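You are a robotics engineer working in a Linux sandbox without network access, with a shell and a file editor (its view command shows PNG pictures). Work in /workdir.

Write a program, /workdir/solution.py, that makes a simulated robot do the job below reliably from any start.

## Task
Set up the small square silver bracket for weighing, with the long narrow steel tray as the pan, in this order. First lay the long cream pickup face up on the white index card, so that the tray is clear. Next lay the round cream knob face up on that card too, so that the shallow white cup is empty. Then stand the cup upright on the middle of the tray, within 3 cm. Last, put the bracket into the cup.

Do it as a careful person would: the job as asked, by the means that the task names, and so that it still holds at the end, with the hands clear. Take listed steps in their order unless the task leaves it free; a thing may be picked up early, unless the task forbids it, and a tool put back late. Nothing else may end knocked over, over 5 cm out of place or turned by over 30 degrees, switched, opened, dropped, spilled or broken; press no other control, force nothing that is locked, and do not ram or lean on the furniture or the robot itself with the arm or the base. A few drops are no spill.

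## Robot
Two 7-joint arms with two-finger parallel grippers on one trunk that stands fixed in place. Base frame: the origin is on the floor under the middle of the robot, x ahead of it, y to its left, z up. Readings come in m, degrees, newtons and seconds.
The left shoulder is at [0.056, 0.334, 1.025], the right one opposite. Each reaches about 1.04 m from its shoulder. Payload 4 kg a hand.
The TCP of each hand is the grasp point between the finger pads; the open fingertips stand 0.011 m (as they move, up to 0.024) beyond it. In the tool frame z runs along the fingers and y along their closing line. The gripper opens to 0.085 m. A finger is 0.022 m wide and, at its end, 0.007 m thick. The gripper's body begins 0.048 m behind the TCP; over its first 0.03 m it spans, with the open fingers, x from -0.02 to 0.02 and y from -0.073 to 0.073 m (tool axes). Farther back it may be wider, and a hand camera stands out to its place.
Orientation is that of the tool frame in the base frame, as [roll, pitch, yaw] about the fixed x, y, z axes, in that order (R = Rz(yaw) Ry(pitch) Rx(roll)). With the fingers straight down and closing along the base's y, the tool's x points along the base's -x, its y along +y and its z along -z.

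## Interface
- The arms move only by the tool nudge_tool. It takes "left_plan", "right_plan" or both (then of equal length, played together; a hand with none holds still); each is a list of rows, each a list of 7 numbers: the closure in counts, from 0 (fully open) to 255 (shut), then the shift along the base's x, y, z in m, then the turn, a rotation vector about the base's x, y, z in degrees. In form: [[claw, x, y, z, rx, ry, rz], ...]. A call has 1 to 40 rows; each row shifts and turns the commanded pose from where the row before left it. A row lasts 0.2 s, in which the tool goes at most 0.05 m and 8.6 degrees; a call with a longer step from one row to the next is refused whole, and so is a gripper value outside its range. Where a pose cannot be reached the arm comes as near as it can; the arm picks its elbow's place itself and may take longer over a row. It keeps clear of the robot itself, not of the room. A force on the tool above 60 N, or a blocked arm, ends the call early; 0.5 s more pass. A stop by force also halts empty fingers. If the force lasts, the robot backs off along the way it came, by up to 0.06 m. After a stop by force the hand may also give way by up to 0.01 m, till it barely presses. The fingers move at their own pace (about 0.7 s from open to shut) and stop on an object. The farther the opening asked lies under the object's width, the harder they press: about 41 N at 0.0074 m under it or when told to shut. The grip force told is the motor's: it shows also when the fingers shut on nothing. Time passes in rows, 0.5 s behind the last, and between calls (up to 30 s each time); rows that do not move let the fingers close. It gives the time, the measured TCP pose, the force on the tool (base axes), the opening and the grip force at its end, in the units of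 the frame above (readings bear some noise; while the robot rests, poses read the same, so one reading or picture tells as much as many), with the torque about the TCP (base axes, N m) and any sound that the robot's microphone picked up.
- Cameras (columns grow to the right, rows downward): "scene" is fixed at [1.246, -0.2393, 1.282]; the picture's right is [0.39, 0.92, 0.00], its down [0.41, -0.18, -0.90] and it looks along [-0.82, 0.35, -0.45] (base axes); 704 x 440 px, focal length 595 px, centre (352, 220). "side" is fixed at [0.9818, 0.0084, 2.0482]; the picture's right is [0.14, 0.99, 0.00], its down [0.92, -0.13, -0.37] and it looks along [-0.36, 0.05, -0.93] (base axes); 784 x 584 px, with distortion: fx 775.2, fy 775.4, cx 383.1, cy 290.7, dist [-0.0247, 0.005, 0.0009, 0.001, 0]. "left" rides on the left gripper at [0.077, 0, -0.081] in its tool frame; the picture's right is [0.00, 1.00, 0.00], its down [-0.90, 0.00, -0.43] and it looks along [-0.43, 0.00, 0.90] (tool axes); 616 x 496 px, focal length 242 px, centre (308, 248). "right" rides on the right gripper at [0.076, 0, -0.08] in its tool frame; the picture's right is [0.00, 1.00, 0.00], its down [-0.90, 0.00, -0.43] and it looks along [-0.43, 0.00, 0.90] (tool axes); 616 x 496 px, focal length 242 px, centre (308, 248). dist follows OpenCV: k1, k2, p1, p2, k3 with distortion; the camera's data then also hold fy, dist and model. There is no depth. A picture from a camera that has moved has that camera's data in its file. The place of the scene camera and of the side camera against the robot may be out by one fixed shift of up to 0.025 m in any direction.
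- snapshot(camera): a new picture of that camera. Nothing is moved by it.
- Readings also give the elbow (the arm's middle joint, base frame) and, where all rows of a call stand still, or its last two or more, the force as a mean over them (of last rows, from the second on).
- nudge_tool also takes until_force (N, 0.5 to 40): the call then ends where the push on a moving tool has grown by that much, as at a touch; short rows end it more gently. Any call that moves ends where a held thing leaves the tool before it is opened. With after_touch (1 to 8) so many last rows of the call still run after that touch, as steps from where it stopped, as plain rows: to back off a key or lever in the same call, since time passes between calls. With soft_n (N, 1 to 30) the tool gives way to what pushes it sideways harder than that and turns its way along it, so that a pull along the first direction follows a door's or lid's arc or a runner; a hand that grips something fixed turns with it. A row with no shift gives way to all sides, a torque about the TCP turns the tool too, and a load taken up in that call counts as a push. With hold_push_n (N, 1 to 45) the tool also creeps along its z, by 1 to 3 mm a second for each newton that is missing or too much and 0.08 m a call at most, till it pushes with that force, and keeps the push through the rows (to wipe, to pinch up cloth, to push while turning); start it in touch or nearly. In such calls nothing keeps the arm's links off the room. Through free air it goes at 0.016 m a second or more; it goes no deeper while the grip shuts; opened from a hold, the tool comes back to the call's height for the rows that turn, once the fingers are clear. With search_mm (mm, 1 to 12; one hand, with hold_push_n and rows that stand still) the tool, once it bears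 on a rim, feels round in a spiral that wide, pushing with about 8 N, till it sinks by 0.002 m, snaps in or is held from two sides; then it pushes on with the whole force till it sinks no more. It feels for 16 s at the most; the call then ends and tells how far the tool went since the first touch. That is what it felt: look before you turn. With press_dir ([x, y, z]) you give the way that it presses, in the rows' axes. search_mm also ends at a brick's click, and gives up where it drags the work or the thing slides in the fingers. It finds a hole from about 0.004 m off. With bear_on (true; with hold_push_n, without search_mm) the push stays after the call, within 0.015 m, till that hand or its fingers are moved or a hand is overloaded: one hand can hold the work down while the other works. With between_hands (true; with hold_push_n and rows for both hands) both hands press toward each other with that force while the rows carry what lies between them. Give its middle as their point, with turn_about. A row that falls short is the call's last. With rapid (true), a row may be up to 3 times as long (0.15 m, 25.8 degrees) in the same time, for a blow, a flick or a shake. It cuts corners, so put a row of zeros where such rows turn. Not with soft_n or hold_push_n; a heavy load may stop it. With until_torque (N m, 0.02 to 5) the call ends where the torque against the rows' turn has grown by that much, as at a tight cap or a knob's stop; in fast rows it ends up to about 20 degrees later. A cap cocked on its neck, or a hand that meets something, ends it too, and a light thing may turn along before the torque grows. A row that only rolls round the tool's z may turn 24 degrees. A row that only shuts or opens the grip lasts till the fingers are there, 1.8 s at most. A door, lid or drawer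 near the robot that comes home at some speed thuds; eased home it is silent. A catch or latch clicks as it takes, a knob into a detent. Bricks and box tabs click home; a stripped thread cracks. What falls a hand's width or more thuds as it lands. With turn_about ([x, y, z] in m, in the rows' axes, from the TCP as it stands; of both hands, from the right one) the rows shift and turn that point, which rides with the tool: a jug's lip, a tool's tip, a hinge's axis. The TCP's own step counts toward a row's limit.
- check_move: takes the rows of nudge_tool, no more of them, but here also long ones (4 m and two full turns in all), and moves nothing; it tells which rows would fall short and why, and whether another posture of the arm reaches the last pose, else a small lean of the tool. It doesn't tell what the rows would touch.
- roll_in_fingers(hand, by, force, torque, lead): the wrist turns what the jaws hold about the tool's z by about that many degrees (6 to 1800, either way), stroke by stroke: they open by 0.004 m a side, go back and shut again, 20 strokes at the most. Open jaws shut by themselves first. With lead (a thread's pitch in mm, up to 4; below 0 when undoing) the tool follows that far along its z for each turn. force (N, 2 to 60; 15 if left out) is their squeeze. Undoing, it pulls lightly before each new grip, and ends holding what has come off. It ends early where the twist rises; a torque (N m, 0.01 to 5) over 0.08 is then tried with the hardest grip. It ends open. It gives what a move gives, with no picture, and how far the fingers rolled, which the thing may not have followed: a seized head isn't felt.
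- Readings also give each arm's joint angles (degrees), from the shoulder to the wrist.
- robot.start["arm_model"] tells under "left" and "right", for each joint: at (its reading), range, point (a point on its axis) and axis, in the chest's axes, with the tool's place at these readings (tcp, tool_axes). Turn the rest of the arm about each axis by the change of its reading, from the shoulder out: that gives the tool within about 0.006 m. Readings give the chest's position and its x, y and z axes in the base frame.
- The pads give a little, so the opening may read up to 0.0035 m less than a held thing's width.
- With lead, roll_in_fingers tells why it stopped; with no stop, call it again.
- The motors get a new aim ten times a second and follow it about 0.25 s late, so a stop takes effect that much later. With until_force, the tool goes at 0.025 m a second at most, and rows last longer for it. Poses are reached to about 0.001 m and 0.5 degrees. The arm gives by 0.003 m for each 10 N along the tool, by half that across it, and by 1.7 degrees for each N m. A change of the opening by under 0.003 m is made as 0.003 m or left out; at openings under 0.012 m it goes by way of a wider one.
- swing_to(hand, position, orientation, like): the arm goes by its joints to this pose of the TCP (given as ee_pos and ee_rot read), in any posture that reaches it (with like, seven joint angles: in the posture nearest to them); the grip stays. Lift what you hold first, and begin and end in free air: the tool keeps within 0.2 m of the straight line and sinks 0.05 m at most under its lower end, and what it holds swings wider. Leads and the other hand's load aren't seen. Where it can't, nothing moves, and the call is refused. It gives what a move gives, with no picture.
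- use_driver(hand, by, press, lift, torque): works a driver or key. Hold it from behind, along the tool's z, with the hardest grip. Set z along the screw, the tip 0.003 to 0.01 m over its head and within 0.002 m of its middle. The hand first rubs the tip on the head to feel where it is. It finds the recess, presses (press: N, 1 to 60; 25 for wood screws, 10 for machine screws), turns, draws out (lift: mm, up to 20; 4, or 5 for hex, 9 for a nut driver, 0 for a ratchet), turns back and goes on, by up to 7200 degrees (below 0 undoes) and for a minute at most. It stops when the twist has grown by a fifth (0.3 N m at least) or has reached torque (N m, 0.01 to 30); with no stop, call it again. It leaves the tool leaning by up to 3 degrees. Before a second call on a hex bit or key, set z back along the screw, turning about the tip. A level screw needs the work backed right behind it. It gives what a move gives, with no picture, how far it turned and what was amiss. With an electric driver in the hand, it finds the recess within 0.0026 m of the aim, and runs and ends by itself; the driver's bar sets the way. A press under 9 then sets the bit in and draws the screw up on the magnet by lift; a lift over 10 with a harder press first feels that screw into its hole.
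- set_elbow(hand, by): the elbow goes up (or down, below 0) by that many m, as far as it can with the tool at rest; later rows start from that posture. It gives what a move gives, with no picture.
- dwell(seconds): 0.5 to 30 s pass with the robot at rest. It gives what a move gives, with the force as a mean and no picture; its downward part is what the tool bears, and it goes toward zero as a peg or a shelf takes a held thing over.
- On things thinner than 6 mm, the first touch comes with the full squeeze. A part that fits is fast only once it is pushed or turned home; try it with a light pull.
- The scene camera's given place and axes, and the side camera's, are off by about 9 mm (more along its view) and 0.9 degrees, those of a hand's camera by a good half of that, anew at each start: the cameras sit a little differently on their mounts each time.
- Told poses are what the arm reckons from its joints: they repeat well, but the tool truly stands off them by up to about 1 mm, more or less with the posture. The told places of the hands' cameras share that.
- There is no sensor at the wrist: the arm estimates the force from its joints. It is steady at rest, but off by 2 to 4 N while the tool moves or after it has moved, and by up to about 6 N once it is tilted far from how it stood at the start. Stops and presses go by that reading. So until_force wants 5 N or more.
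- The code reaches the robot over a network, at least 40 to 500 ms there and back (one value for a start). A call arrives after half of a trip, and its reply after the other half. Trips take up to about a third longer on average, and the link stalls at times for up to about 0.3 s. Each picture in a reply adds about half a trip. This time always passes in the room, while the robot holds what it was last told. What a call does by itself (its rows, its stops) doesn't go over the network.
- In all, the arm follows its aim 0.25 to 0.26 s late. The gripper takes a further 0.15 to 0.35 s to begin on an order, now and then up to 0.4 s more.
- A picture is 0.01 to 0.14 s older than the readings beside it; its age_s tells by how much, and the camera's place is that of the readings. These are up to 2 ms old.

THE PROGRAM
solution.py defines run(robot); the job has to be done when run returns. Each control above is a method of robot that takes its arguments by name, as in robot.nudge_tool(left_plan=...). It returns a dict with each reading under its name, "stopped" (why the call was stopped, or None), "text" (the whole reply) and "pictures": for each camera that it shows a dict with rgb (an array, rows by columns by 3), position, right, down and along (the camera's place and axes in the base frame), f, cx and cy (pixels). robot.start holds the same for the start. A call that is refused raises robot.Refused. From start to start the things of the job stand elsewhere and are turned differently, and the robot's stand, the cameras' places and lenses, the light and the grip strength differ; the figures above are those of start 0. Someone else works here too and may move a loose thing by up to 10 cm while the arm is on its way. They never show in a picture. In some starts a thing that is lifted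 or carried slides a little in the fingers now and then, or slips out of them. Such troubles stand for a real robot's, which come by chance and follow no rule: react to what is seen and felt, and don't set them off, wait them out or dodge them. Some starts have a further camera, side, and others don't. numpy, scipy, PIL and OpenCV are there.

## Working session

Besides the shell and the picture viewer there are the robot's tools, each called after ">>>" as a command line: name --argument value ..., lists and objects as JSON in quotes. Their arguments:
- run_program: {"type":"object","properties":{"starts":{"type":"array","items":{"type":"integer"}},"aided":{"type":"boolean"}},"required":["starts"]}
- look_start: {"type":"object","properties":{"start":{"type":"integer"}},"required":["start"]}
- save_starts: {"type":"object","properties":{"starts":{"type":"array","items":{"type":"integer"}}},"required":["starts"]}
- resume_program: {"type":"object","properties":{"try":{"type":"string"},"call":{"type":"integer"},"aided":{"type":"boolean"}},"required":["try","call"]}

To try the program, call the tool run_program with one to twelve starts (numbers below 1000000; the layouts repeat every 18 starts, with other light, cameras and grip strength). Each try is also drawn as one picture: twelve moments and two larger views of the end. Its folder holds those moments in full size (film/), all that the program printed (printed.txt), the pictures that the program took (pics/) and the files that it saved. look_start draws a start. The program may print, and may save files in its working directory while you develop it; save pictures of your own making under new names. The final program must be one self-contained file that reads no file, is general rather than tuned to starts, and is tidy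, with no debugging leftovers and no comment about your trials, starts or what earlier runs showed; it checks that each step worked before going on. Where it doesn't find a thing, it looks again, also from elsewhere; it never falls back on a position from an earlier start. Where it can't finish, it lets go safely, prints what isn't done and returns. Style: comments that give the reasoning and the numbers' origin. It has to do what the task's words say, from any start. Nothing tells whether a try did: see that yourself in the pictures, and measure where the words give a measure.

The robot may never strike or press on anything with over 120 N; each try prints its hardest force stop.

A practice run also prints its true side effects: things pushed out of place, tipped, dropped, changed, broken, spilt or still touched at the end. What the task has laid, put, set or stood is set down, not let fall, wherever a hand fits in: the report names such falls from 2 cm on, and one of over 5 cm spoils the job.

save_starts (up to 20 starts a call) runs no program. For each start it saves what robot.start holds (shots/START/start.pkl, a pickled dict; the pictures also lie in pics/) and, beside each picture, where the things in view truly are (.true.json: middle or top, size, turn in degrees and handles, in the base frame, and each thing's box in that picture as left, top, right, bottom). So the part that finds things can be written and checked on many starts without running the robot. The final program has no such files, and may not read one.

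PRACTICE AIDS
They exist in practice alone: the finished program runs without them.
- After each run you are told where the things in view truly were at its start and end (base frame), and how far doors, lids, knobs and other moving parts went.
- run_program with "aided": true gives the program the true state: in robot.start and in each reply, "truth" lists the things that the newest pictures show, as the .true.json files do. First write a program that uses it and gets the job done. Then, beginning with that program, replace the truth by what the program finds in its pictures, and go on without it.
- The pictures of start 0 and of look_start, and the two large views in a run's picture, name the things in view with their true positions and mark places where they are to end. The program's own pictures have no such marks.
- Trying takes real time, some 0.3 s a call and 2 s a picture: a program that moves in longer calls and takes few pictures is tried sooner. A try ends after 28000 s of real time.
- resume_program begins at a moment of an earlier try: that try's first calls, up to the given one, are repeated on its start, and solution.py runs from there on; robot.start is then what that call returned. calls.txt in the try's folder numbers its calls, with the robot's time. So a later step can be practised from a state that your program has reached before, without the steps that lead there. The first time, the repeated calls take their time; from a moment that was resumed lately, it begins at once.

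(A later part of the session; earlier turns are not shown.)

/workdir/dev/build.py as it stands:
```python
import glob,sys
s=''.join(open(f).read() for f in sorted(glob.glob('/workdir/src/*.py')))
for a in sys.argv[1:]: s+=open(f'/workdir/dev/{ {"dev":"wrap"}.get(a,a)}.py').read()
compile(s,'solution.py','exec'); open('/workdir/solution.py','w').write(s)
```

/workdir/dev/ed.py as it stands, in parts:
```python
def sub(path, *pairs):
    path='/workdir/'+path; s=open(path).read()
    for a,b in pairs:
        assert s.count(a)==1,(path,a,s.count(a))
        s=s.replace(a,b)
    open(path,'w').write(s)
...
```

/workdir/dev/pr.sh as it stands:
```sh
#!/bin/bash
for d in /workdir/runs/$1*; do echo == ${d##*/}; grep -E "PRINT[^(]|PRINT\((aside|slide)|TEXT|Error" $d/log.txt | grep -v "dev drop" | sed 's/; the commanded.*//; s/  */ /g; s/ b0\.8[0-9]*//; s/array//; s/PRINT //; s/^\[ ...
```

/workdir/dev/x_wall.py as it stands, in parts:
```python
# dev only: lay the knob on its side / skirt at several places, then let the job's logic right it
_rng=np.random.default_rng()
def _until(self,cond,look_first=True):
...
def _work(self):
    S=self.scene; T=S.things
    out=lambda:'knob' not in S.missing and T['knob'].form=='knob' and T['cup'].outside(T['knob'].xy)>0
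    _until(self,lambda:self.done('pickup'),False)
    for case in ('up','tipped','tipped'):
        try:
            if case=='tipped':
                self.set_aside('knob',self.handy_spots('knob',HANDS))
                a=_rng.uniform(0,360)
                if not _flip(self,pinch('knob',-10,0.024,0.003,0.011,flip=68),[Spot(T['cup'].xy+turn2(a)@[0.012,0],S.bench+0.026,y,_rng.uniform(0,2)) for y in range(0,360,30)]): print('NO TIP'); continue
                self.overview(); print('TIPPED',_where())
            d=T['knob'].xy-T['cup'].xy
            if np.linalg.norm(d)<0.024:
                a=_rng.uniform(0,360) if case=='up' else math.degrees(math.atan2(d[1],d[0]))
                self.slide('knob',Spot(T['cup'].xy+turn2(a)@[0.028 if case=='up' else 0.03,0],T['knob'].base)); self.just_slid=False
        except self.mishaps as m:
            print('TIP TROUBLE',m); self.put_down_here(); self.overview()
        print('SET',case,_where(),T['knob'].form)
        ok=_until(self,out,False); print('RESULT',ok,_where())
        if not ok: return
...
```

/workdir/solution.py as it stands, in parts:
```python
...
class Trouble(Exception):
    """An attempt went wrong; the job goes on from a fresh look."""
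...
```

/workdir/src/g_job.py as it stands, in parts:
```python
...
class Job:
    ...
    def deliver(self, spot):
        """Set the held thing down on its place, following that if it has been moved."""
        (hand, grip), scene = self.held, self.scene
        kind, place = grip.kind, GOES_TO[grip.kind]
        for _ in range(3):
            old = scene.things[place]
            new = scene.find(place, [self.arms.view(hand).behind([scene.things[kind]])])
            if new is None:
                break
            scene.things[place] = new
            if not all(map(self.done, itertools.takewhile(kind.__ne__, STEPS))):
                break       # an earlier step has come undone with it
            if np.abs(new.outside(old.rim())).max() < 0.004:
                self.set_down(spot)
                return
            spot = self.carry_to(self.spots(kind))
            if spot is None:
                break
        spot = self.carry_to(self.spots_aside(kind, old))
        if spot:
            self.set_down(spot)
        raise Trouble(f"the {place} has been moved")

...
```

```bash
cd /workdir && dev/pr.sh 048 30 | grep -v "(knob)"; sed -i "s/^_rng=np.random.default_rng()/_rng=np.random.default_rng()\nclass _FD(dict):\n    def __missing__(s,k): return 'tipped knob'\nFALLEN=_FD(FALLEN)/" dev/x_wall.py dev/x_tip.py; sed -i "s/('up','tipped','tipped')/('tipped','tipped','tipped')/" dev/x_wall.py; python3 dev/build.py dev x_wall
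```

```text
== 048_start36
[c47] PRINT(slide) knob [0.6775 0.3017]
[c74] SLID r22 tilt0 cup[0.676, 0.325]
[c74] SET up r22 tilt0 cup[0.676, 0.325] knob
[c74] PRINT(slide) knob [0.6756 0.3244]
[c100] SLID r8 tilt0 cup[0.676, 0.325]
[c114] RESULT True r506 tilt0 cup[0.676, 0.325]
[c114] PRINT(aside) knob
KeyError: 'knob'
== 048_start38
[c37] LA: the pickup has been moved
[c70] PRINT(slide) knob [0.6607 0.2557]
[c97] SLID r25 tilt0 cup[0.675, 0.231]
[c97] SET up r25 tilt0 cup[0.675, 0.231] knob
[c97] PRINT(slide) knob [0.6753 0.2331]
[c123] SLID r10 tilt0 cup[0.675, 0.23]
[c137] RESULT True r483 tilt0 cup[0.675, 0.23]
[c137] PRINT(aside) knob
[c146] TIP TROUBLE stopped in row 21 (right hand): the held thing left the tool
[c194] SET tipped r707 tilt76 cup[0.675, 0.23] tipped knob
[c194] PRINT(aside) knob
[c194] right right tipped knob lean 0 flip 55 h -101 -13 [ 0.639 -0.471] 2.4
[c200] LA: stopped in row 7 (right hand): the held thing left the tool
[c227] RESULT True r705 tilt0 cup[0.675, 0.23]
[c227] PRINT(aside) knob
KeyError: 'knob'
== 048_start44
[c46] PRINT(slide) knob [0.8026 0.3202]
[c74] SLID r15 tilt0 cup[0.785, 0.325]
[c74] SET up r15 tilt0 cup[0.785, 0.325] knob
[c88] RESULT True r480 tilt0 cup[0.785, 0.325]
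[c88] PRINT(aside) knob
KeyError: 'knob'
== 048_start52
[c46] PRINT(slide) knob [0.5599 0.309 ]
[c73] SLID r26 tilt0 cup[0.575, 0.329]
[c73] SET up r26 tilt0 cup[0.575, 0.329] knob
[c73] PRINT(slide) knob [0.5762 0.3303]
[c118] SLID r13 tilt76 cup[0.568, 0.326]
[c118] PRINT(aside) knob
[c118] right left tipped knob lean 5 flip 0 h -54 25 [0.609 0.579] 13.6
[c128] LA: the knob is not upright 
[c172] PRINT(aside) knob
[c172] right left tipped knob lean 0 flip 55 h 116 -16 [0.639 0.159] 0.4
[c183] RESULT True r184 tilt0 cup[0.567, 0.325]
[c183] PRINT(aside) knob
KeyError: 'knob'
```

>>> run_program --starts '[36,52,45]' --aided true

```text
start 36: the program ran to its end; ended at 1149 s after 608 calls; force stops 0; side effects: none; picture: runs/049_start36/film.png
truly, at the start (base frame, m): cream spare pickup middle [0.662, 0.049, 0.811], turned -66.0 degrees; white index card middle [0.655, -0.19, 0.8], turned -90.0 degrees; control knob middle [0.675, 0.33, 0.81], turned -90.0 degrees; white parts cup middle [0.675, 0.33, 0.815], turned -90.0 degrees; steel iron tray top [0.655, 0.08, 0.804], turned -90.0 degrees; jack bracket middle [0.732, 0.106, 0.802], turned -177.0 degrees
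truly, at the end (base frame, m): cream spare pickup middle [0.64, -0.182, 0.808], turned -91.0 degrees; white index card middle [0.655, -0.19, 0.8], turned -90.0 degrees; control knob middle [0.668, -0.323, 0.806], turned 71.0 degrees; white parts cup middle [0.693, 0.341, 0.815], turned -88.0 degrees; steel iron tray top [0.655, 0.08, 0.804], turned -90.0 degrees; jack bracket middle [0.732, 0.106, 0.802], turned -177.0 degrees
truly, parts that move: third tuning peg turns from 0 (shut) to 360 (open) degrees: 0 at the start, 0 to 0 on the way, 0 at the end; third string post turns from 0 (shut) to 360 (open) degrees: 0 at the start, 0 to 0 on the way, 0 at the end; second tuning peg turns from 0 (shut) to 360 (open) degrees: 0 at the start, 0 to 0 on the way, 0 at the end; second string post turns from 0 (shut) to 360 (open) degrees: 0 at the start, 0 to 0 on the way, 0 at the end; first tuning peg turns from 0 (shut) to 360 (open) degrees: 0 at the start, 0 to 0 on the way, 0 at the end; first string post turns from 0 (shut) to 360 (open) degrees: 0 at the start, 0 to 0 on the way, 0 at the end; fifth string post turns from 0 (shut) to 360 (open) degrees: -0 at the start, -0 to -0 on the way, -0 at the end; sixth string post turns from 0 (shut) to 360 (open) degrees: -0 at the start, -0 to -0 on the way, -0 at the end

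start 52: the program ran to its end; ended at 771 s after 402 calls; force stops 0; side effects: none; picture: runs/049_start52/film.png
truly, at the start (base frame, m): cream spare pickup middle [0.537, -0.002, 0.811], turned 82.0 degrees; white index card middle [0.555, -0.19, 0.8], turned -90.0 degrees; control knob middle [0.575, 0.33, 0.81], turned -90.0 degrees; white parts cup middle [0.575, 0.33, 0.815], turned -90.0 degrees; steel iron tray top [0.555, 0.08, 0.804], turned -90.0 degrees; jack bracket middle [0.697, 0.149, 0.802], turned -54.0 degrees; steel iron tray middle [0.555, 0.08, 0.806], turned -90.0 degrees; nine volt battery middle [0.655, -0.172, 0.808], turned -90.0 degrees
truly, at the end (base frame, m): cream spare pickup middle [0.57, -0.182, 0.808], turned 90.0 degrees; white index card middle [0.555, -0.19, 0.8], turned -90.0 degrees; control knob middle [0.538, -0.177, 0.806], turned 108.0 degrees; white parts cup middle [0.575, 0.33, 0.815], turned -90.0 degrees; steel iron tray top [0.555, 0.08, 0.804], turned -90.0 degrees; jack bracket middle [0.697, 0.149, 0.802], turned -54.0 degrees; nine volt battery middle [0.655, -0.172, 0.808], turned -90.0 degrees; ink pad lid middle [0.785, -0.515, 0.814], turned to -0.0 degrees (shut 0.0, open 115.0); black ink pad middle [0.787, -0.515, 0.806], turned -90.0 degrees; steel iron tray middle [0.555, 0.08, 0.806], turned -90.0 degrees; first tuning peg middle [0.849, 0.435, 0.833], turned to 0.0 degrees (shut 0.0, open 360.0); second tuning peg middle [0.849, 0.401, 0.833], turned to 0.0 degrees (shut 0.0, open 360.0); third tuning peg middle [0.849, 0.367, 0.833], turned to 0.0 degrees (shut 0.0, open 360.0)
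truly, parts that move: third tuning peg turns from 0 (shut) to 360 (open) degrees: 0 at the start, 0 to 0 on the way, 0 at the end; second tuning peg turns from 0 (shut) to 360 (open) degrees: 0 at the start, 0 to 0 on the way, 0 at the end; first tuning peg turns from 0 (shut) to 360 (open) degrees: 0 at the start, 0 to 0 on the way, 0 at the end; sixth tuning peg turns from 0 (shut) to 360 (open) degrees: -0 at the start, -0 to -0 on the way, -0 at the end; ink pad lid turns from 0 (shut) to 115 (open) degrees: -0 at the start, -0 to -0 on the way, -0 at the end; third string post turns from 0 (shut) to 360 (open) degrees: 0 at the start, 0 to 0 on the way, 0 at the end; second string post turns from 0 (shut) to 360 (open) degrees: 0 at the start, 0 to 0 on the way, 0 at the end; sixth string post turns from 0 (shut) to 360 (open) degrees: -0 at the start, -0 to -0 on the way, -0 at the end

start 45: the program ran to its end; ended at 980 s after 492 calls; force stops 0; side effects: none; picture: runs/049_start45/film.png
truly, at the start (base frame, m): cream spare pickup middle [0.702, -0.056, 0.811], turned -115.0 degrees; white index card middle [0.705, -0.24, 0.8], turned -90.0 degrees; control knob middle [0.725, 0.28, 0.81], turned -90.0 degrees; white parts cup middle [0.725, 0.28, 0.815], turned -90.0 degrees; steel iron tray top [0.705, 0.03, 0.804], turned -90.0 degrees; jack bracket middle [0.789, -0.335, 0.802], turned -93.0 degrees; steel iron tray middle [0.705, 0.03, 0.806], turned -90.0 degrees
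truly, at the end (base frame, m): cream spare pickup middle [0.718, -0.23, 0.808], turned -91.0 degrees; white index card middle [0.705, -0.24, 0.8], turned -90.0 degrees; control knob middle [0.699, -0.358, 0.806], turned 85.0 degrees; white parts cup middle [0.703, 0.276, 0.815], turned -89.0 degrees; steel iron tray top [0.705, 0.03, 0.804], turned -90.0 degrees; jack bracket middle [0.789, -0.335, 0.802], turned -93.0 degrees
truly, parts that move: third tuning peg turns from 0 (shut) to 360 (open) degrees: 0 at the start, 0 to 0 on the way, 0 at the end; second tuning peg turns from 0 (shut) to 360 (open) degrees: 0 at the start, 0 to 0 on the way, 0 at the end; first tuning peg turns from 0 (shut) to 360 (open) degrees: 0 at the start, 0 to 0 on the way, 0 at the end; ink pad lid turns from 0 (shut) to 115 (open) degrees: -0 at the start, -0 to -0 on the way, -0 at the end; third string post turns from 0 (shut) to 360 (open) degrees: 0 at the start, 0 to 0 on the way, 0 at the end; second string post turns from 0 (shut) to 360 (open) degrees: 0 at the start, 0 to 0 on the way, 0 at the end; first string post turns from 0 (shut) to 360 (open) degrees: 0 at the start, 0 to 0 on the way, 0 at the end; sixth string post turns from 0 (shut) to 360 (open) degrees: -0 at the start, -0 to -0 on the way, -0 at the end
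```

```bash
cd /workdir && dev/pr.sh 049 200 | grep -v "(knob)" | grep -v "(aside)" | cut -c1-90
```

```text
== 049_start36
[c113] TIPPED r25 tilt76 cup[0.675, 0.33]
[c113] SET tipped r25 tilt76 cup[0.675, 0.33] tipped knob
[c113] PRINT(slide) knob [0.6743 0.3294]
[c158] SLID r11 tilt180 cup[0.68, 0.327]
[c158] right left upturned knob lean 5 flip 0 h -31 15 [0.639 0.489] 13.1
[c168] LA: the knob is not upright 
[c212] right left upturned knob lean 55 flip -75 h 15 -51 [0.639 0.429] 7.8
[c222] LA: the knob is not upright 
[c266] right left tipped knob lean 0 flip 55 h 138 15 [0.639 0.489] 0.8
[c277] RESULT True r166 tilt0 cup[0.68, 0.327]
[c349] TIPPED r16 tilt76 cup[0.68, 0.327]
[c349] PRINT(slide) knob [0.7078 0.3371]
[c400] SLID r16 tilt76 cup[0.699, 0.335]
[c400] SET tipped r16 tilt76 cup[0.699, 0.335] tipped knob
[c400] right left tipped knob lean 0 flip 0 h 71 15 [0.639 0.489] 13.9
[c410] LA: the knob is not upright 
[c444] right left tipped knob lean 0 flip 55 h -78 -47 [ 0.669 -0.321] 0.4
[c456] RESULT True r655 tilt0 cup[0.698, 0.336]
[c505] TIPPED r25 tilt0 cup[0.698, 0.336]
[c505] SET tipped r25 tilt0 cup[0.698, 0.336] knob
[c505] PRINT(slide) knob [0.697 0.3352]
[c550] SLID r13 tilt76 cup[0.693, 0.34]
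[c550] right left tipped knob lean 5 flip 0 h 15 15 [0.639 0.489] 13.4
[c560] LA: the knob is not upright 
[c594] right left tipped knob lean 0 flip 55 h -76 -47 [ 0.669 -0.321] 0.4
[c606] RESULT True r664 tilt0 cup[0.693, 0.341]
[c608] Not done: lay the knob face up on the card; stand the cup on the middle of the tray
== 049_start45
[c93] TIPPED r18 tilt0 cup[0.725, 0.28]
[c93] PRINT(slide) knob [0.7129 0.252 ]
[c122] SLID r29 tilt0 cup[0.723, 0.274]
[c122] SET tipped r29 tilt0 cup[0.723, 0.274] knob
[c122] PRINT(slide) knob [0.7219 0.2742]
[c148] SLID r7 tilt0 cup[0.723, 0.274]
[c155] LA: the knob is not held
[c197] RESULT True r482 tilt0 cup[0.724, 0.275]
[c246] TIPPED r10 tilt0 cup[0.724, 0.275]
[c246] PRINT(slide) knob [0.7025 0.297 ]
[c272] SLID r30 tilt0 cup[0.721, 0.279]
[c272] SET tipped r30 tilt0 cup[0.721, 0.279] knob
[c272] PRINT(slide) knob [0.72 0.28]
[c298] SLID r6 tilt0 cup[0.721, 0.279]
[c312] RESULT True r508 tilt0 cup[0.721, 0.279]
[c379] TIPPED r26 tilt76 cup[0.721, 0.279]
[c379] SET tipped r26 tilt76 cup[0.721, 0.279] tipped knob
[c379] PRINT(slide) knob [0.7203 0.2793]
[c424] SLID r25 tilt76 cup[0.703, 0.275]
[c424] right left tipped knob lean 10 flip 0 h 13 6 [0.699 0.399] 16.2
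[c434] LA: the knob is not upright 
[c478] right left tipped knob lean 0 flip 55 h 7 -47 [ 0.699 -0.351] 2.2
[c490] RESULT True r634 tilt0 cup[0.703, 0.276]
[c492] Not done: lay the knob face up on the card; stand the cup on the middle of the tray
== 049_start52
[c93] TIPPED r27 tilt0 cup[0.575, 0.33]
[c93] SET tipped r27 tilt0 cup[0.575, 0.33] knob
[c93] PRINT(slide) knob [0.5764 0.3309]
[c112] SLID r7 tilt0 cup[0.575, 0.33]
[c126] RESULT True r520 tilt0 cup[0.575, 0.33]
[c191] TIPPED r25 tilt180 cup[0.575, 0.33]
[c191] SET tipped r25 tilt180 cup[0.575, 0.33] upturned knob
[c191] PRINT(slide) knob [0.5764 0.3313]
[c228] SLID r9 tilt180 cup[0.575, 0.33]
[c228] right left upturned knob lean 0 flip 0 h 16 25 [0.609 0.579] 13.0
[c238] LA: the knob is not upright 
[c274] right left upturned knob lean 55 flip -75 h 25 -74 [0.639 0.189] 7.8
[c284] LA: the knob is not upright 
[c310] right left tipped knob lean 0 flip 55 h 112 25 [0.609 0.579] 0.7
[c321] RESULT True r251 tilt0 cup[0.575, 0.33]
[c368] TIPPED r24 tilt0 cup[0.575, 0.33]
[c368] SET tipped r24 tilt0 cup[0.575, 0.33] knob
[c368] PRINT(slide) knob [0.5761 0.3309]
[c387] SLID r7 tilt0 cup[0.575, 0.33]
[c401] RESULT True r508 tilt0 cup[0.575, 0.33]
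[c402] Not done: stand the cup on the middle of the tray; put the bracket into the cup
```

```bash
cd /workdir && cat > /tmp/e7.py <<'E'
exec(open('/workdir/dev/ed.py').read())
sub('src/g_job.py',('raise Trouble(f"the {place} has been moved")','raise Trouble(f"the {place} is not seen where it was")'))
E
python3 /tmp/e7.py; awk 'length>100{print FILENAME":"FNR": "length}' src/*.py; python3 dev/build.py; rm -rf src_v7; cp -r src src_v7; grep -nE "open\(|pickle|truth|dev|start ?[0-9]" solution.py; wc -l solution.py; cat dev/summ.py
```

```text
1614 solution.py
import sys,re,glob
for pat in sys.argv[1:]:
  for d in sorted(glob.glob(f'/workdir/runs/{pat}*'),key=lambda s:(s.split('start')[0],int(s.split('start')[1]))):
    L=open(d+'/log.txt').read().split('\n'); print('==',d.split('/')[-1],end=' ')
    print(L[-2][:7],'cal',*[l.split()[-1] for l in L if 'CAL' in l][:1],' '.join(f"T{(float(m[1])-.8)*1000:.1f}/v{(float(m[2])-.8)*1000:.1f}" for m in (re.search(r'TOUCH \w+ ([\d.]+) visual ([\d.]+)',l) for l in L) if m), '|', ' '.join(f"{m[1][:2]}{m[2]}t{m[3]}" .replace(' ','') if 0 else f"{m[1][:2]}:{','.join(str(round(float(x))) for x in m[2].split())}t{m[3]}" for m in (re.search(r'INHAND (\w+) \[(.*)\] tilt (\d+)',l) for l in L) if m))
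    for l in L:
        if re.search('PRINT|STOP|TRUE MOVE|TEXT|Error|Traceback|None',l): print('   ',re.sub(r'; the commanded.*?\[\(',' [',l)[:170])
```

>>> run_program --starts '[6000,6001,6002,6003,6004,6005,6006,6007,6008,6009,6010,6011]'

```text
start 6000: the program ran to its end; ended at 323 s after 140 calls; force stops 0; side effects: none; picture: runs/050_start6000/film.png
truly, at the start (base frame, m): cream spare pickup middle [0.649, 0.132, 0.811], turned 87.0 degrees; white index card middle [0.655, -0.24, 0.8], turned -90.0 degrees; control knob middle [0.675, 0.28, 0.81], turned -90.0 degrees; white parts cup middle [0.675, 0.28, 0.815], turned -90.0 degrees; steel iron tray top [0.655, 0.03, 0.804], turned -90.0 degrees; jack bracket middle [0.723, -0.275, 0.802], turned 116.0 degrees; steel iron tray middle [0.655, 0.03, 0.806], turned -90.0 degrees
truly, at the end (base frame, m): cream spare pickup middle [0.671, -0.231, 0.808], turned 89.0 degrees; white index card middle [0.655, -0.24, 0.8], turned -90.0 degrees; control knob middle [0.637, -0.203, 0.806], turned -113.0 degrees; white parts cup middle [0.656, 0.032, 0.827], turned -82.0 degrees; steel iron tray top [0.655, 0.03, 0.804], turned -90.0 degrees; jack bracket middle [0.657, 0.032, 0.818], turned 122.0 degrees; nine volt battery middle [0.755, -0.222, 0.808], turned -90.0 degrees
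truly, parts that move: third tuning peg turns from 0 (shut) to 360 (open) degrees: 0 at the start, 0 to 0 on the way, 0 at the end; second tuning peg turns from 0 (shut) to 360 (open) degrees: 0 at the start, 0 to 0 on the way, 0 at the end; first tuning peg turns from 0 (shut) to 360 (open) degrees: 0 at the start, 0 to 0 on the way, 0 at the end; third string post turns from 0 (shut) to 360 (open) degrees: 0 at the start, 0 to 0 on the way, 0 at the end; second string post turns from 0 (shut) to 360 (open) degrees: 0 at the start, 0 to 0 on the way, 0 at the end; ink pad lid turns from 0 (shut) to 115 (open) degrees: -0 at the start, -0 to -0 on the way, -0 at the end
Looking again: the bracket is not seen where it was
All four steps are done.

start 6001: the program ran to its end; ended at 271 s after 111 calls; force stops 0; side effects: none; picture: runs/050_start6001/film.png
truly, at the start (base frame, m): cream spare pickup middle [0.655, 0.084, 0.811], turned 93.0 degrees; white index card middle [0.655, -0.19, 0.8], turned -90.0 degrees; control knob middle [0.675, 0.33, 0.81], turned -90.0 degrees; white parts cup middle [0.675, 0.33, 0.815], turned -90.0 degrees; steel iron tray top [0.655, 0.08, 0.804], turned -90.0 degrees; jack bracket middle [0.802, -0.131, 0.802], turned 77.0 degrees; steel iron tray middle [0.655, 0.08, 0.806], turned -90.0 degrees; nine volt battery middle [0.755, -0.172, 0.808], turned -90.0 degrees
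truly, at the end (base frame, m): cream spare pickup middle [0.67, -0.181, 0.808], turned 90.0 degrees; white index card middle [0.655, -0.19, 0.8], turned -90.0 degrees; control knob middle [0.636, -0.154, 0.806], turned -99.0 degrees; white parts cup middle [0.655, 0.076, 0.827], turned -93.0 degrees; steel iron tray top [0.655, 0.08, 0.804], turned -90.0 degrees; jack bracket middle [0.657, 0.074, 0.818], turned 125.0 degrees
truly, parts that move: third tuning peg turns from 0 (shut) to 360 (open) degrees: 0 at the start, 0 to 0 on the way, 0 at the end; third string post turns from 0 (shut) to 360 (open) degrees: 0 at the start, 0 to 0 on the way, 0 at the end; second tuning peg turns from 0 (shut) to 360 (open) degrees: 0 at the start, 0 to 0 on the way, 0 at the end; second string post turns from 0 (shut) to 360 (open) degrees: 0 at the start, 0 to 0 on the way, 0 at the end; first tuning peg turns from 0 (shut) to 360 (open) degrees: 0 at the start, 0 to 0 on the way, 0 at the end; first string post turns from 0 (shut) to 360 (open) degrees: 0 at the start, 0 to 0 on the way, 0 at the end; fourth string post turns from 0 (shut) to 360 (open) degrees: -0 at the start, -0 to -0 on the way, -0 at the end; fifth string post turns from 0 (shut) to 360 (open) degrees: -0 at the start, -0 to -0 on the way, -0 at the end
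All four steps are done.

start 6002: the program ran to its end; ended at 253 s after 111 calls; force stops 0; side effects: none; picture: runs/050_start6002/film.png
truly, at the start (base frame, m): cream spare pickup middle [0.755, 0.0, 0.811], turned -90.0 degrees; white index card middle [0.755, -0.19, 0.8], turned -90.0 degrees; control knob middle [0.775, 0.33, 0.81], turned -90.0 degrees; white parts cup middle [0.775, 0.33, 0.815], turned -90.0 degrees; steel iron tray top [0.755, 0.08, 0.804], turned -90.0 degrees; jack bracket middle [0.858, 0.135, 0.802], turned -42.0 degrees
truly, at the end (base frame, m): cream spare pickup middle [0.769, -0.197, 0.808], turned -90.0 degrees; white index card middle [0.755, -0.19, 0.8], turned -90.0 degrees; control knob middle [0.739, -0.153, 0.806], turned -125.0 degrees; white parts cup middle [0.757, 0.085, 0.827], turned -86.0 degrees; steel iron tray top [0.755, 0.08, 0.804], turned -90.0 degrees; jack bracket middle [0.758, 0.088, 0.818], turned -18.0 degrees
truly, parts that move: third tuning peg turns from 0 (shut) to 360 (open) degrees: 0 at the start, 0 to 0 on the way, 0 at the end; first tuning peg turns from 0 (shut) to 360 (open) degrees: 0 at the start, 0 to 0 on the way, 0 at the end; second tuning peg turns from 0 (shut) to 360 (open) degrees: 0 at the start, 0 to 0 on the way, 0 at the end; ink pad lid turns from 0 (shut) to 115 (open) degrees: -0 at the start, -0 to -0 on the way, -0 at the end
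All four steps are done.

start 6003: the program ran to its end; ended at 404 s after 162 calls; force stops 0; side effects: none; picture: runs/050_start6003/film.png
truly, at the start (base frame, m): cream spare pickup middle [0.702, -0.056, 0.811], turned -115.0 degrees; white index card middle [0.705, -0.24, 0.8], turned -90.0 degrees; control knob middle [0.725, 0.28, 0.81], turned -90.0 degrees; white parts cup middle [0.725, 0.28, 0.815], turned -90.0 degrees; steel iron tray top [0.705, 0.03, 0.804], turned -90.0 degrees; jack bracket middle [0.789, -0.335, 0.802], turned -93.0 degrees; steel iron tray middle [0.705, 0.03, 0.806], turned -90.0 degrees
truly, at the end (base frame, m): cream spare pickup middle [0.72, -0.233, 0.808], turned -91.0 degrees; white index card middle [0.705, -0.24, 0.8], turned -90.0 degrees; control knob middle [0.687, -0.204, 0.806], turned -95.0 degrees; white parts cup middle [0.679, 0.038, 0.827], turned -94.0 degrees; steel iron tray top [0.676, 0.036, 0.804], turned -99.0 degrees; jack bracket middle [0.681, 0.039, 0.818], turned -59.0 degrees
truly, parts that move: third tuning peg turns from 0 (shut) to 360 (open) degrees: 0 at the start, 0 to 0 on the way, 0 at the end; second tuning peg turns from 0 (shut) to 360 (open) degrees: 0 at the start, 0 to 0 on the way, 0 at the end; first tuning peg turns from 0 (shut) to 360 (open) degrees: 0 at the start, 0 to 0 on the way, 0 at the end; ink pad lid turns from 0 (shut) to 115 (open) degrees: -0 at the start, -0 to -0 on the way, -0 at the end; third string post turns from 0 (shut) to 360 (open) degrees: 0 at the start, 0 to 0 on the way, 0 at the end
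Looking again: stopped in row 18 (right hand): the held thing left the tool; the commanded pose is now the measured one
All four steps are done.

start 6004: the program ran to its end; ended at 273 s after 104 calls; force stops 0; side effects: none; picture: runs/050_start6004/film.png
truly, at the start (base frame, m): cream spare pickup middle [0.658, 0.064, 0.811], turned 61.0 degrees; white index card middle [0.655, -0.19, 0.8], turned -90.0 degrees; control knob middle [0.675, 0.33, 0.81], turned -90.0 degrees; white parts cup middle [0.675, 0.33, 0.815], turned -90.0 degrees; steel iron tray top [0.655, 0.08, 0.804], turned -90.0 degrees; jack bracket middle [0.779, 0.132, 0.802], turned 34.0 degrees; steel iron tray middle [0.655, 0.08, 0.806], turned -90.0 degrees; nine volt battery middle [0.755, -0.172, 0.808], turned -90.0 degrees
truly, at the end (base frame, m): cream spare pickup middle [0.67, -0.183, 0.808], turned 90.0 degrees; white index card middle [0.655, -0.19, 0.8], turned -90.0 degrees; control knob middle [0.637, -0.154, 0.806], turned -99.0 degrees; white parts cup middle [0.657, 0.082, 0.827], turned -87.0 degrees; steel iron tray top [0.655, 0.08, 0.804], turned -90.0 degrees; jack bracket middle [0.657, 0.082, 0.818], turned 67.0 degrees
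truly, parts that move: third tuning peg turns from 0 (shut) to 360 (open) degrees: 0 at the start, 0 to 0 on the way, 0 at the end; third string post turns from 0 (shut) to 360 (open) degrees: 0 at the start, 0 to 0 on the way, 0 at the end; second tuning peg turns from 0 (shut) to 360 (open) degrees: 0 at the start, 0 to 0 on the way, 0 at the end; first tuning peg turns from 0 (shut) to 360 (open) degrees: 0 at the start, 0 to 0 on the way, 0 at the end; ink pad lid turns from 0 (shut) to 115 (open) degrees: -0 at the start, -0 to -0 on the way, -0 at the end
All four steps are done.

start 6005: the program ran to its end; ended at 375 s after 140 calls; force stops 0; side effects: none; picture: runs/050_start6005/film.png
truly, at the start (base frame, m): cream spare pickup middle [0.655, -0.05, 0.811], turned -90.0 degrees; white index card middle [0.655, -0.24, 0.8], turned -90.0 degrees; control knob middle [0.675, 0.28, 0.81], turned -90.0 degrees; white parts cup middle [0.675, 0.28, 0.815], turned -90.0 degrees; steel iron tray top [0.655, 0.03, 0.804], turned -90.0 degrees; jack bracket middle [0.815, -0.241, 0.802], turned -30.0 degrees; steel iron tray middle [0.655, 0.03, 0.806], turned -90.0 degrees
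truly, at the end (base frame, m): cream spare pickup middle [0.668, -0.234, 0.808], turned -91.0 degrees; white index card middle [0.655, -0.24, 0.8], turned -90.0 degrees; control knob middle [0.637, -0.204, 0.806], turned -113.0 degrees; white parts cup middle [0.654, 0.033, 0.827], turned -85.0 degrees; steel iron tray top [0.655, 0.03, 0.804], turned -90.0 degrees; jack bracket middle [0.651, 0.033, 0.818], turned -57.0 degrees; nine volt battery middle [0.755, -0.222, 0.808], turned -90.0 degrees
truly, parts that move: third tuning peg turns from 0 (shut) to 360 (open) degrees: 0 at the start, 0 to 0 on the way, 0 at the end; second tuning peg turns from 0 (shut) to 360 (open) degrees: 0 at the start, 0 to 0 on the way, 0 at the end; first tuning peg turns from 0 (shut) to 360 (open) degrees: 0 at the start, 0 to 0 on the way, 0 at the end; third string post turns from 0 (shut) to 360 (open) degrees: 0 at the start, 0 to 0 on the way, 0 at the end; second string post turns from 0 (shut) to 360 (open) degrees: 0 at the start, 0 to 0 on the way, 0 at the end; ink pad lid turns from 0 (shut) to 115 (open) degrees: -0 at the start, -0 to -0 on the way, -0 at the end
Looking again: the bracket is not seen where it was
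All four steps are done.

start 6006: the program ran to its end; ended at 261 s after 111 calls; force stops 0; side effects: none; picture: runs/050_start6006/film.png
truly, at the start (base frame, m): cream spare pickup middle [0.602, -0.129, 0.811], turned 118.0 degrees; white index card middle [0.605, -0.34, 0.8], turned -90.0 degrees; control knob middle [0.625, 0.18, 0.81], turned -90.0 degrees; white parts cup middle [0.625, 0.18, 0.815], turned -90.0 degrees; steel iron tray top [0.605, -0.07, 0.804], turned -90.0 degrees; jack bracket middle [0.693, -0.178, 0.802], turned 53.0 degrees; steel iron tray middle [0.605, -0.07, 0.806], turned -90.0 degrees; nine volt battery middle [0.705, -0.322, 0.808], turned -90.0 degrees
truly, at the end (base frame, m): cream spare pickup middle [0.619, -0.347, 0.808], turned -90.0 degrees; white index card middle [0.605, -0.34, 0.8], turned -90.0 degrees; control knob middle [0.585, -0.34, 0.806], turned -143.0 degrees; white parts cup middle [0.606, -0.066, 0.827], turned -75.0 degrees; steel iron tray top [0.605, -0.07, 0.804], turned -90.0 degrees; jack bracket middle [0.605, -0.065, 0.818], turned 117.0 degrees; nine volt battery middle [0.705, -0.322, 0.808], turned -90.0 degrees
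truly, parts that move: third tuning peg turns from 0 (shut) to 360 (open) degrees: 0 at the start, 0 to 0 on the way, 0 at the end; second tuning peg turns from 0 (shut) to 360 (open) degrees: 0 at the start, 0 to 0 on the way, 0 at the end; first tuning peg turns from 0 (shut) to 360 (open) degrees: 0 at the start, 0 to 0 on the way, 0 at the end; third string post turns from 0 (shut) to 360 (open) degrees: 0 at the start, 0 to 0 on the way, 0 at the end; second string post turns from 0 (shut) to 360 (open) degrees: 0 at the start, 0 to 0 on the way, 0 at the end; first string post turns from 0 (shut) to 360 (open) degrees: 0 at the start, 0 to 0 on the way, 0 at the end; sixth string post turns from 0 (shut) to 360 (open) degrees: -0 at the start, -0 to -0 on the way, -0 at the end; fifth string post turns from 0 (shut) to 360 (open) degrees: -0 at the start, -0 to -0 on the way, -0 at the end
All four steps are done.

start 6007: the program ran to its end; ended at 269 s after 111 calls; force stops 0; side effects: none; picture: runs/050_start6007/film.png
truly, at the start (base frame, m): cream spare pickup middle [0.596, 0.119, 0.811], turned -81.0 degrees; white index card middle [0.605, -0.14, 0.8], turned -90.0 degrees; control knob middle [0.625, 0.38, 0.81], turned -90.0 degrees; white parts cup middle [0.625, 0.38, 0.815], turned -90.0 degrees; steel iron tray top [0.605, 0.13, 0.804], turned -90.0 degrees; jack bracket middle [0.768, 0.14, 0.802], turned 25.0 degrees; steel iron tray middle [0.605, 0.13, 0.806], turned -90.0 degrees
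truly, at the end (base frame, m): cream spare pickup middle [0.621, -0.149, 0.808], turned -91.0 degrees; white index card middle [0.605, -0.14, 0.8], turned -90.0 degrees; control knob middle [0.588, -0.129, 0.806], turned -90.0 degrees; white parts cup middle [0.605, 0.125, 0.827], turned -95.0 degrees; steel iron tray top [0.605, 0.13, 0.804], turned -90.0 degrees; jack bracket middle [0.605, 0.126, 0.818], turned 69.0 degrees; steel iron tray middle [0.605, 0.13, 0.806], turned -90.0 degrees; ink pad lid middle [0.835, -0.465, 0.814], turned to -0.0 degrees (shut 0.0, open 115.0)
truly, parts that move: third tuning peg turns from 0 (shut) to 360 (open) degrees: 0 at the start, 0 to 0 on the way, 0 at the end; third string post turns from 0 (shut) to 360 (open) degrees: 0 at the start, 0 to 0 on the way, 0 at the end; second tuning peg turns from 0 (shut) to 360 (open) degrees: 0 at the start, 0 to 0 on the way, 0 at the end; ink pad lid turns from 0 (shut) to 115 (open) degrees: -0 at the start, -0 to -0 on the way, -0 at the end; second string post turns from 0 (shut) to 360 (open) degrees: 0 at the start, 0 to 0 on the way, 0 at the end; first tuning peg turns from 0 (shut) to 360 (open) degrees: 0 at the start, 0 to 0 on the way, 0 at the end; sixth string post turns from 0 (shut) to 360 (open) degrees: -0 at the start, -0 to -0 on the way, -0 at the end; sixth tuning peg turns from 0 (shut) to 360 (open) degrees: -0 at the start, -0 to -0 on the way, -0 at the end
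All four steps are done.

start 6008: the program ran to its end; ended at 261 s after 111 calls; force stops 0; side effects: none; picture: runs/050_start6008/film.png
truly, at the start (base frame, m): cream spare pickup middle [0.705, 0.0, 0.811], turned -90.0 degrees; white index card middle [0.705, -0.19, 0.8], turned -90.0 degrees; control knob middle [0.725, 0.33, 0.81], turned -90.0 degrees; white parts cup middle [0.725, 0.33, 0.815], turned -90.0 degrees; steel iron tray top [0.705, 0.08, 0.804], turned -90.0 degrees; jack bracket middle [0.739, -0.28, 0.802], turned -61.0 degrees; steel iron tray middle [0.705, 0.08, 0.806], turned -90.0 degrees
truly, at the end (base frame, m): cream spare pickup middle [0.719, -0.182, 0.808], turned -90.0 degrees; white index card middle [0.705, -0.19, 0.8], turned -90.0 degrees; control knob middle [0.687, -0.154, 0.806], turned -112.0 degrees; white parts cup middle [0.706, 0.083, 0.827], turned -88.0 degrees; steel iron tray top [0.705, 0.08, 0.804], turned -90.0 degrees; jack bracket middle [0.705, 0.083, 0.818], turned -56.0 degrees
truly, parts that move: third tuning peg turns from 0 (shut) to 360 (open) degrees: 0 at the start, 0 to 0 on the way, 0 at the end; second tuning peg turns from 0 (shut) to 360 (open) degrees: 0 at the start, 0 to 0 on the way, 0 at the end; third string post turns from 0 (shut) to 360 (open) degrees: 0 at the start, 0 to 0 on the way, 0 at the end; first tuning peg turns from 0 (shut) to 360 (open) degrees: 0 at the start, 0 to 0 on the way, 0 at the end; second string post turns from 0 (shut) to 360 (open) degrees: 0 at the start, 0 to 0 on the way, 0 at the end; first string post turns from 0 (shut) to 360 (open) degrees: 0 at the start, 0 to 0 on the way, 0 at the end; fourth string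 post turns from 0 (shut) to 360 (open) degrees: -0 at the start, -0 to -0 on the way, -0 at the end; fifth string post turns from 0 (shut) to 360 (open) degrees: -0 at the start, -0 to -0 on the way, -0 at the end
All four steps are done.

start 6009: the program ran to its end; ended at 296 s after 111 calls; force stops 0; side effects: none; picture: runs/050_start6009/film.png
truly, at the start (base frame, m): cream spare pickup middle [0.668, 0.128, 0.811], turned -90.0 degrees; white index card middle [0.655, -0.19, 0.8], turned -90.0 degrees; control knob middle [0.675, 0.33, 0.81], turned -90.0 degrees; white parts cup middle [0.675, 0.33, 0.815], turned -90.0 degrees; steel iron tray top [0.655, 0.08, 0.804], turned -90.0 degrees; jack bracket middle [0.745, 0.102, 0.802], turned 60.0 degrees; steel iron tray middle [0.655, 0.08, 0.806], turned -90.0 degrees; nine volt battery middle [0.755, -0.172, 0.808], turned -90.0 degrees
truly, at the end (base frame, m): cream spare pickup middle [0.669, -0.197, 0.808], turned -90.0 degrees; white index card middle [0.655, -0.19, 0.8], turned -90.0 degrees; control knob middle [0.636, -0.166, 0.806], turned -101.0 degrees; white parts cup middle [0.655, 0.078, 0.827], turned -91.0 degrees; steel iron tray top [0.655, 0.08, 0.804], turned -90.0 degrees; jack bracket middle [0.655, 0.079, 0.818], turned 68.0 degrees
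truly, parts that move: third tuning peg turns from 0 (shut) to 360 (open) degrees: 0 at the start, 0 to 0 on the way, 0 at the end; second tuning peg turns from 0 (shut) to 360 (open) degrees: 0 at the start, 0 to 0 on the way, 0 at the end; third string post turns from 0 (shut) to 360 (open) degrees: 0 at the start, 0 to 0 on the way, 0 at the end; second string post turns from 0 (shut) to 360 (open) degrees: 0 at the start, 0 to 0 on the way, 0 at the end; first tuning peg turns from 0 (shut) to 360 (open) degrees: 0 at the start, 0 to 0 on the way, 0 at the end; ink pad lid turns from 0 (shut) to 115 (open) degrees: -0 at the start, -0 to -0 on the way, -0 at the end
All four steps are done.

start 6010: the program ran to its end; ended at 279 s after 104 calls; force stops 0; side effects: none; picture: runs/050_start6010/film.png
truly, at the start (base frame, m): cream spare pickup middle [0.537, -0.002, 0.811], turned 82.0 degrees; white index card middle [0.555, -0.19, 0.8], turned -90.0 degrees; control knob middle [0.575, 0.33, 0.81], turned -90.0 degrees; white parts cup middle [0.575, 0.33, 0.815], turned -90.0 degrees; steel iron tray top [0.555, 0.08, 0.804], turned -90.0 degrees; jack bracket middle [0.697, 0.149, 0.802], turned -54.0 degrees; steel iron tray middle [0.555, 0.08, 0.806], turned -90.0 degrees
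truly, at the end (base frame, m): cream spare pickup middle [0.568, -0.183, 0.808], turned 90.0 degrees; white index card middle [0.555, -0.19, 0.8], turned -90.0 degrees; control knob middle [0.537, -0.18, 0.806], turned -76.0 degrees; white parts cup middle [0.554, 0.076, 0.827], turned -86.0 degrees; steel iron tray top [0.555, 0.08, 0.804], turned -90.0 degrees; jack bracket middle [0.553, 0.076, 0.818], turned -117.0 degrees; nine volt battery middle [0.655, -0.172, 0.808], turned -90.0 degrees; rubber stamp middle [0.8, -0.41, 0.839], turned -90.0 degrees; ink pad lid middle [0.785, -0.515, 0.814], turned to -0.0 degrees (shut 0.0, open 115.0); black ink pad middle [0.787, -0.515, 0.806], turned -90.0 degrees; first tuning peg middle [0.849, 0.435, 0.833], turned to 0.0 degrees (shut 0.0, open 360.0); second tuning peg middle [0.849, 0.401, 0.833], turned to 0.0 degrees (shut 0.0, open 360.0); steel iron tray middle [0.555, 0.08, 0.806], turned -90.0 degrees; third tuning peg middle [0.849, 0.367, 0.833], turned to 0.0 degrees (shut 0.0, open 360.0)
truly, parts that move: third tuning peg turns from 0 (shut) to 360 (open) degrees: 0 at the start, 0 to 0 on the way, 0 at the end; third string post turns from 0 (shut) to 360 (open) degrees: 0 at the start, 0 to 0 on the way, 0 at the end; second tuning peg turns from 0 (shut) to 360 (open) degrees: 0 at the start, 0 to 0 on the way, 0 at the end; second string post turns from 0 (shut) to 360 (open) degrees: 0 at the start, 0 to 0 on the way, 0 at the end; first tuning peg turns from 0 (shut) to 360 (open) degrees: 0 at the start, 0 to 0 on the way, 0 at the end; sixth string post turns from 0 (shut) to 360 (open) degrees: -0 at the start, -0 to -0 on the way, -0 at the end; first string post turns from 0 (shut) to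 360 (open) degrees: 0 at the start, 0 to 0 on the way, 0 at the end; ink pad lid turns from 0 (shut) to 115 (open) degrees: -0 at the start, -0 to -0 on the way, -0 at the end
All four steps are done.

start 6011: the program ran to its end; ended at 333 s after 141 calls; force stops 0; side effects: none; picture: runs/050_start6011/film.png
truly, at the start (base frame, m): cream spare pickup middle [0.713, 0.229, 0.811], turned 84.0 degrees; white index card middle [0.705, -0.14, 0.8], turned -90.0 degrees; control knob middle [0.725, 0.38, 0.81], turned -90.0 degrees; white parts cup middle [0.725, 0.38, 0.815], turned -90.0 degrees; steel iron tray top [0.705, 0.13, 0.804], turned -90.0 degrees; jack bracket middle [0.643, -0.07, 0.802], turned -40.0 degrees; steel iron tray middle [0.705, 0.13, 0.806], turned -90.0 degrees
truly, at the end (base frame, m): cream spare pickup middle [0.69, -0.132, 0.808], turned 90.0 degrees; white index card middle [0.705, -0.14, 0.8], turned -90.0 degrees; control knob middle [0.723, -0.104, 0.806], turned 169.0 degrees; white parts cup middle [0.706, 0.135, 0.827], turned -94.0 degrees; steel iron tray top [0.705, 0.13, 0.804], turned -90.0 degrees; jack bracket middle [0.707, 0.135, 0.818], turned -54.0 degrees
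truly, parts that move: ink pad lid turns from 0 (shut) to 115 (open) degrees: -0 at the start, -0 to -0 on the way, -0 at the end; third tuning peg turns from 0 (shut) to 360 (open) degrees: 0 at the start, 0 to 0 on the way, 0 at the end; third string post turns from 0 (shut) to 360 (open) degrees: 0 at the start, 0 to 0 on the way, 0 at the end; first tuning peg turns from 0 (shut) to 360 (open) degrees: 0 at the start, 0 to 0 on the way, 0 at the end; second tuning peg turns from 0 (shut) to 360 (open) degrees: 0 at the start, 0 to 0 on the way, 0 at the end; first string post turns from 0 (shut) to 360 (open) degrees: 0 at the start, 0 to 0 on the way, 0 at the end; second string post turns from 0 (shut) to 360 (open) degrees: 0 at the start, 0 to 0 on the way, 0 at the end; fifth string post turns from 0 (shut) to 360 (open) degrees: -0 at the start, -0 to -0 on the way, -0 at the end
Looking again: the knob is not squarely between the fingers
All four steps are done.
```

View /workdir/runs/050_start6003/film.png

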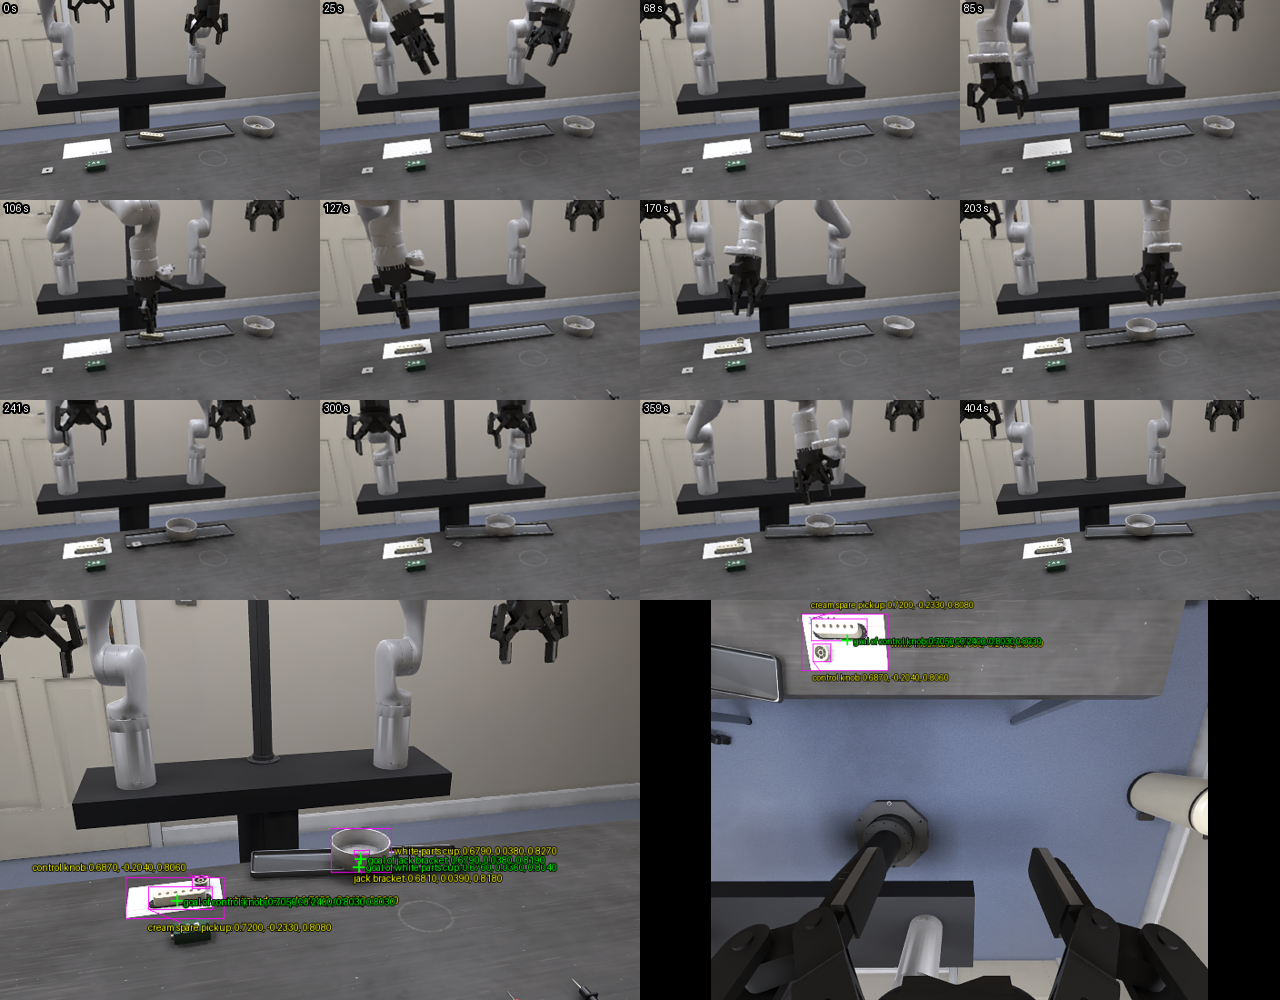

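```bash
cd /workdir && cat dev/crop2.py; ls runs/050_start6003/pics | grep png | tr '\n' ' '; echo; awk '{printf "%s:%s:%s ",$1,$2,substr($4,1,2)}' runs/050_start6003/calls.txt | cut -c380-1900
```

```text
# crop2.py run x y z half ncols idx... : rectified crops from a run's own pics (uncalibrated)
import sys,glob,json,cv2,numpy as np
run=sys.argv[1]; x,y,z,half=map(float,sys.argv[2:6]); n=int(sys.argv[6]); ims=[]
for i in sys.argv[7:]:
    f=glob.glob(f'/workdir/runs/{run}/pics/{int(i):03d}_*.png')[0]; c=json.load(open(f[:-3]+'json')); im=cv2.imread(f)
    u=np.linspace(half,-half,300); X,Y=np.meshgrid(x+u,y+u,indexing='ij'); P=np.dstack([X,Y,X*0+z])-c['position']
    L=P@np.array([c['right'],c['down'],c['along']]).T; uv=(L[...,:2]/L[...,2:]*c['f']+[c['cx']-.5,c['cy']-.5]).astype(np.float32)
    o=cv2.remap(im,uv,None,cv2.INTER_CUBIC); cv2.putText(o,f.split('/')[-1][:-4],(3,14),0,0.5,(0,0,255),1); ims.append(o)
while len(ims)%n: ims.append(ims[0]*0)
cv2.imwrite('/workdir/pics/show.png',np.vstack([np.hstack(ims[i:i+n]) for i in range(0,len(ims),n)]))
000_left.png 000_right.png 000_scene.png 000_side.png 008_left.png 009_right.png 012_left.png 013_right.png 015_left.png 016_right.png 019_left.png 020_right.png 022_left.png 023_right.png 026_left.png 027_right.png 045_right.png 049_right.png 055_right.png 061_right.png 065_left.png 068_left.png 074_left.png 080_left.png 082_left.png 086_left.png 091_left.png 097_left.png 100_right.png 104_right.png 120_left.png 121_right.png 123_left.png 124_right.png 128_right.png 130_right.png 132_right.png 134_right.png 144_left.png 145_right.png 147_left.png 148_right.png 152_right.png 154_right.png 156_right.png 158_right.png 161_right.png 167_right.png 173_right.png 175_left.png 176_right.png 178_left.png 179_right.png 183_right.png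 185_right.png 187_right.png 189_right.png 191_right.png 193_right.png 
6:107.6:nu 37:107.8:sn 38:113.2:nu 39:115.2:nu 40:119.2:nu 41:119.5:sn 42:122.4:nu 43:124.6:nu 44:126.7:nu 45:128.9:nu 46:129.2:sn 47:137.7:nu 48:140.2:nu 49:140.5:sn 50:142.8:nu 51:144.1:nu 52:144.4:sn 53:150.7:nu 54:153.0:nu 55:161.5:nu 56:161.8:sn 57:166.6:nu 58:168.2:nu 59:170.4:nu 60:172.6:nu 61:172.9:sn 62:176.8:nu 63:177.1:sn 64:178.9:nu 65:180.2:nu 66:180.5:sn 67:185.9:nu 68:187.8:nu 69:192.7:nu 70:192.9:sn 71:198.7:nu 72:200.9:nu 73:203.1:nu 74:205.4:nu 75:205.7:sn 76:209.3:nu 77:212.4:nu 78:212.7:sn 79:214.8:nu 80:216.2:nu 81:216.5:sn 82:220.9:nu 83:221.9:nu 84:223.7:nu 85:228.1:nu 86:229.9:nu 87:232.0:nu 88:234.0:nu 89:235.4:nu 90:238.8:sw 91:241.1:sw 92:242.1:sw 93:243.1:sw 94:244.7:nu 95:245.0:sn 96:245.4:sn 97:247.8:nu 98:248.0:sn 99:248.4:sn 100:263.4:nu 101:266.3:nu 102:266.6:sn 103:269.9:nu 104:270.2:sn 105:271.8:nu 106:272.0:sn 107:274.2:nu 108:274.5:sn 109:281.6:nu 110:284.7:nu 111:286.7:nu 112:290.0:nu 113:293.6:nu 114:295.7:nu 115:299.8:nu 116:300.1:sn 117:300.5:sn 118:302.5:nu 119:302.7:sn 120:303.1:sn 121:318.6:nu 122:320.2:nu 123:320.4:sn 124:322.0:nu 125:322.2:sn 126:324.3:nu 127:324.5:sn 128:331.0:nu 129:331.3:sn 130:333.3:nu 131:334.6:nu 132:334.9:sn 133:340.1:nu 134:341.1:nu 135:343.0:nu 136:346.8:nu 137:347.1:sn 138:352.5:nu 139:354.3:nu 140:356.4:nu 141:358.6:nu 142:358.9:sn 143:363.1:nu 144:363.4:sn 145:363.8:sn 146:365.5:nu 147:365.8:sn 148:366.2:sn 149:380.8:nu 150:382.6:nu 151:382.8:sn 152:384.4:nu 153:384.7:sn 154:386.7:nu 155:387.0:sn 156:392.0:nu 157:392.3:sn 
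```

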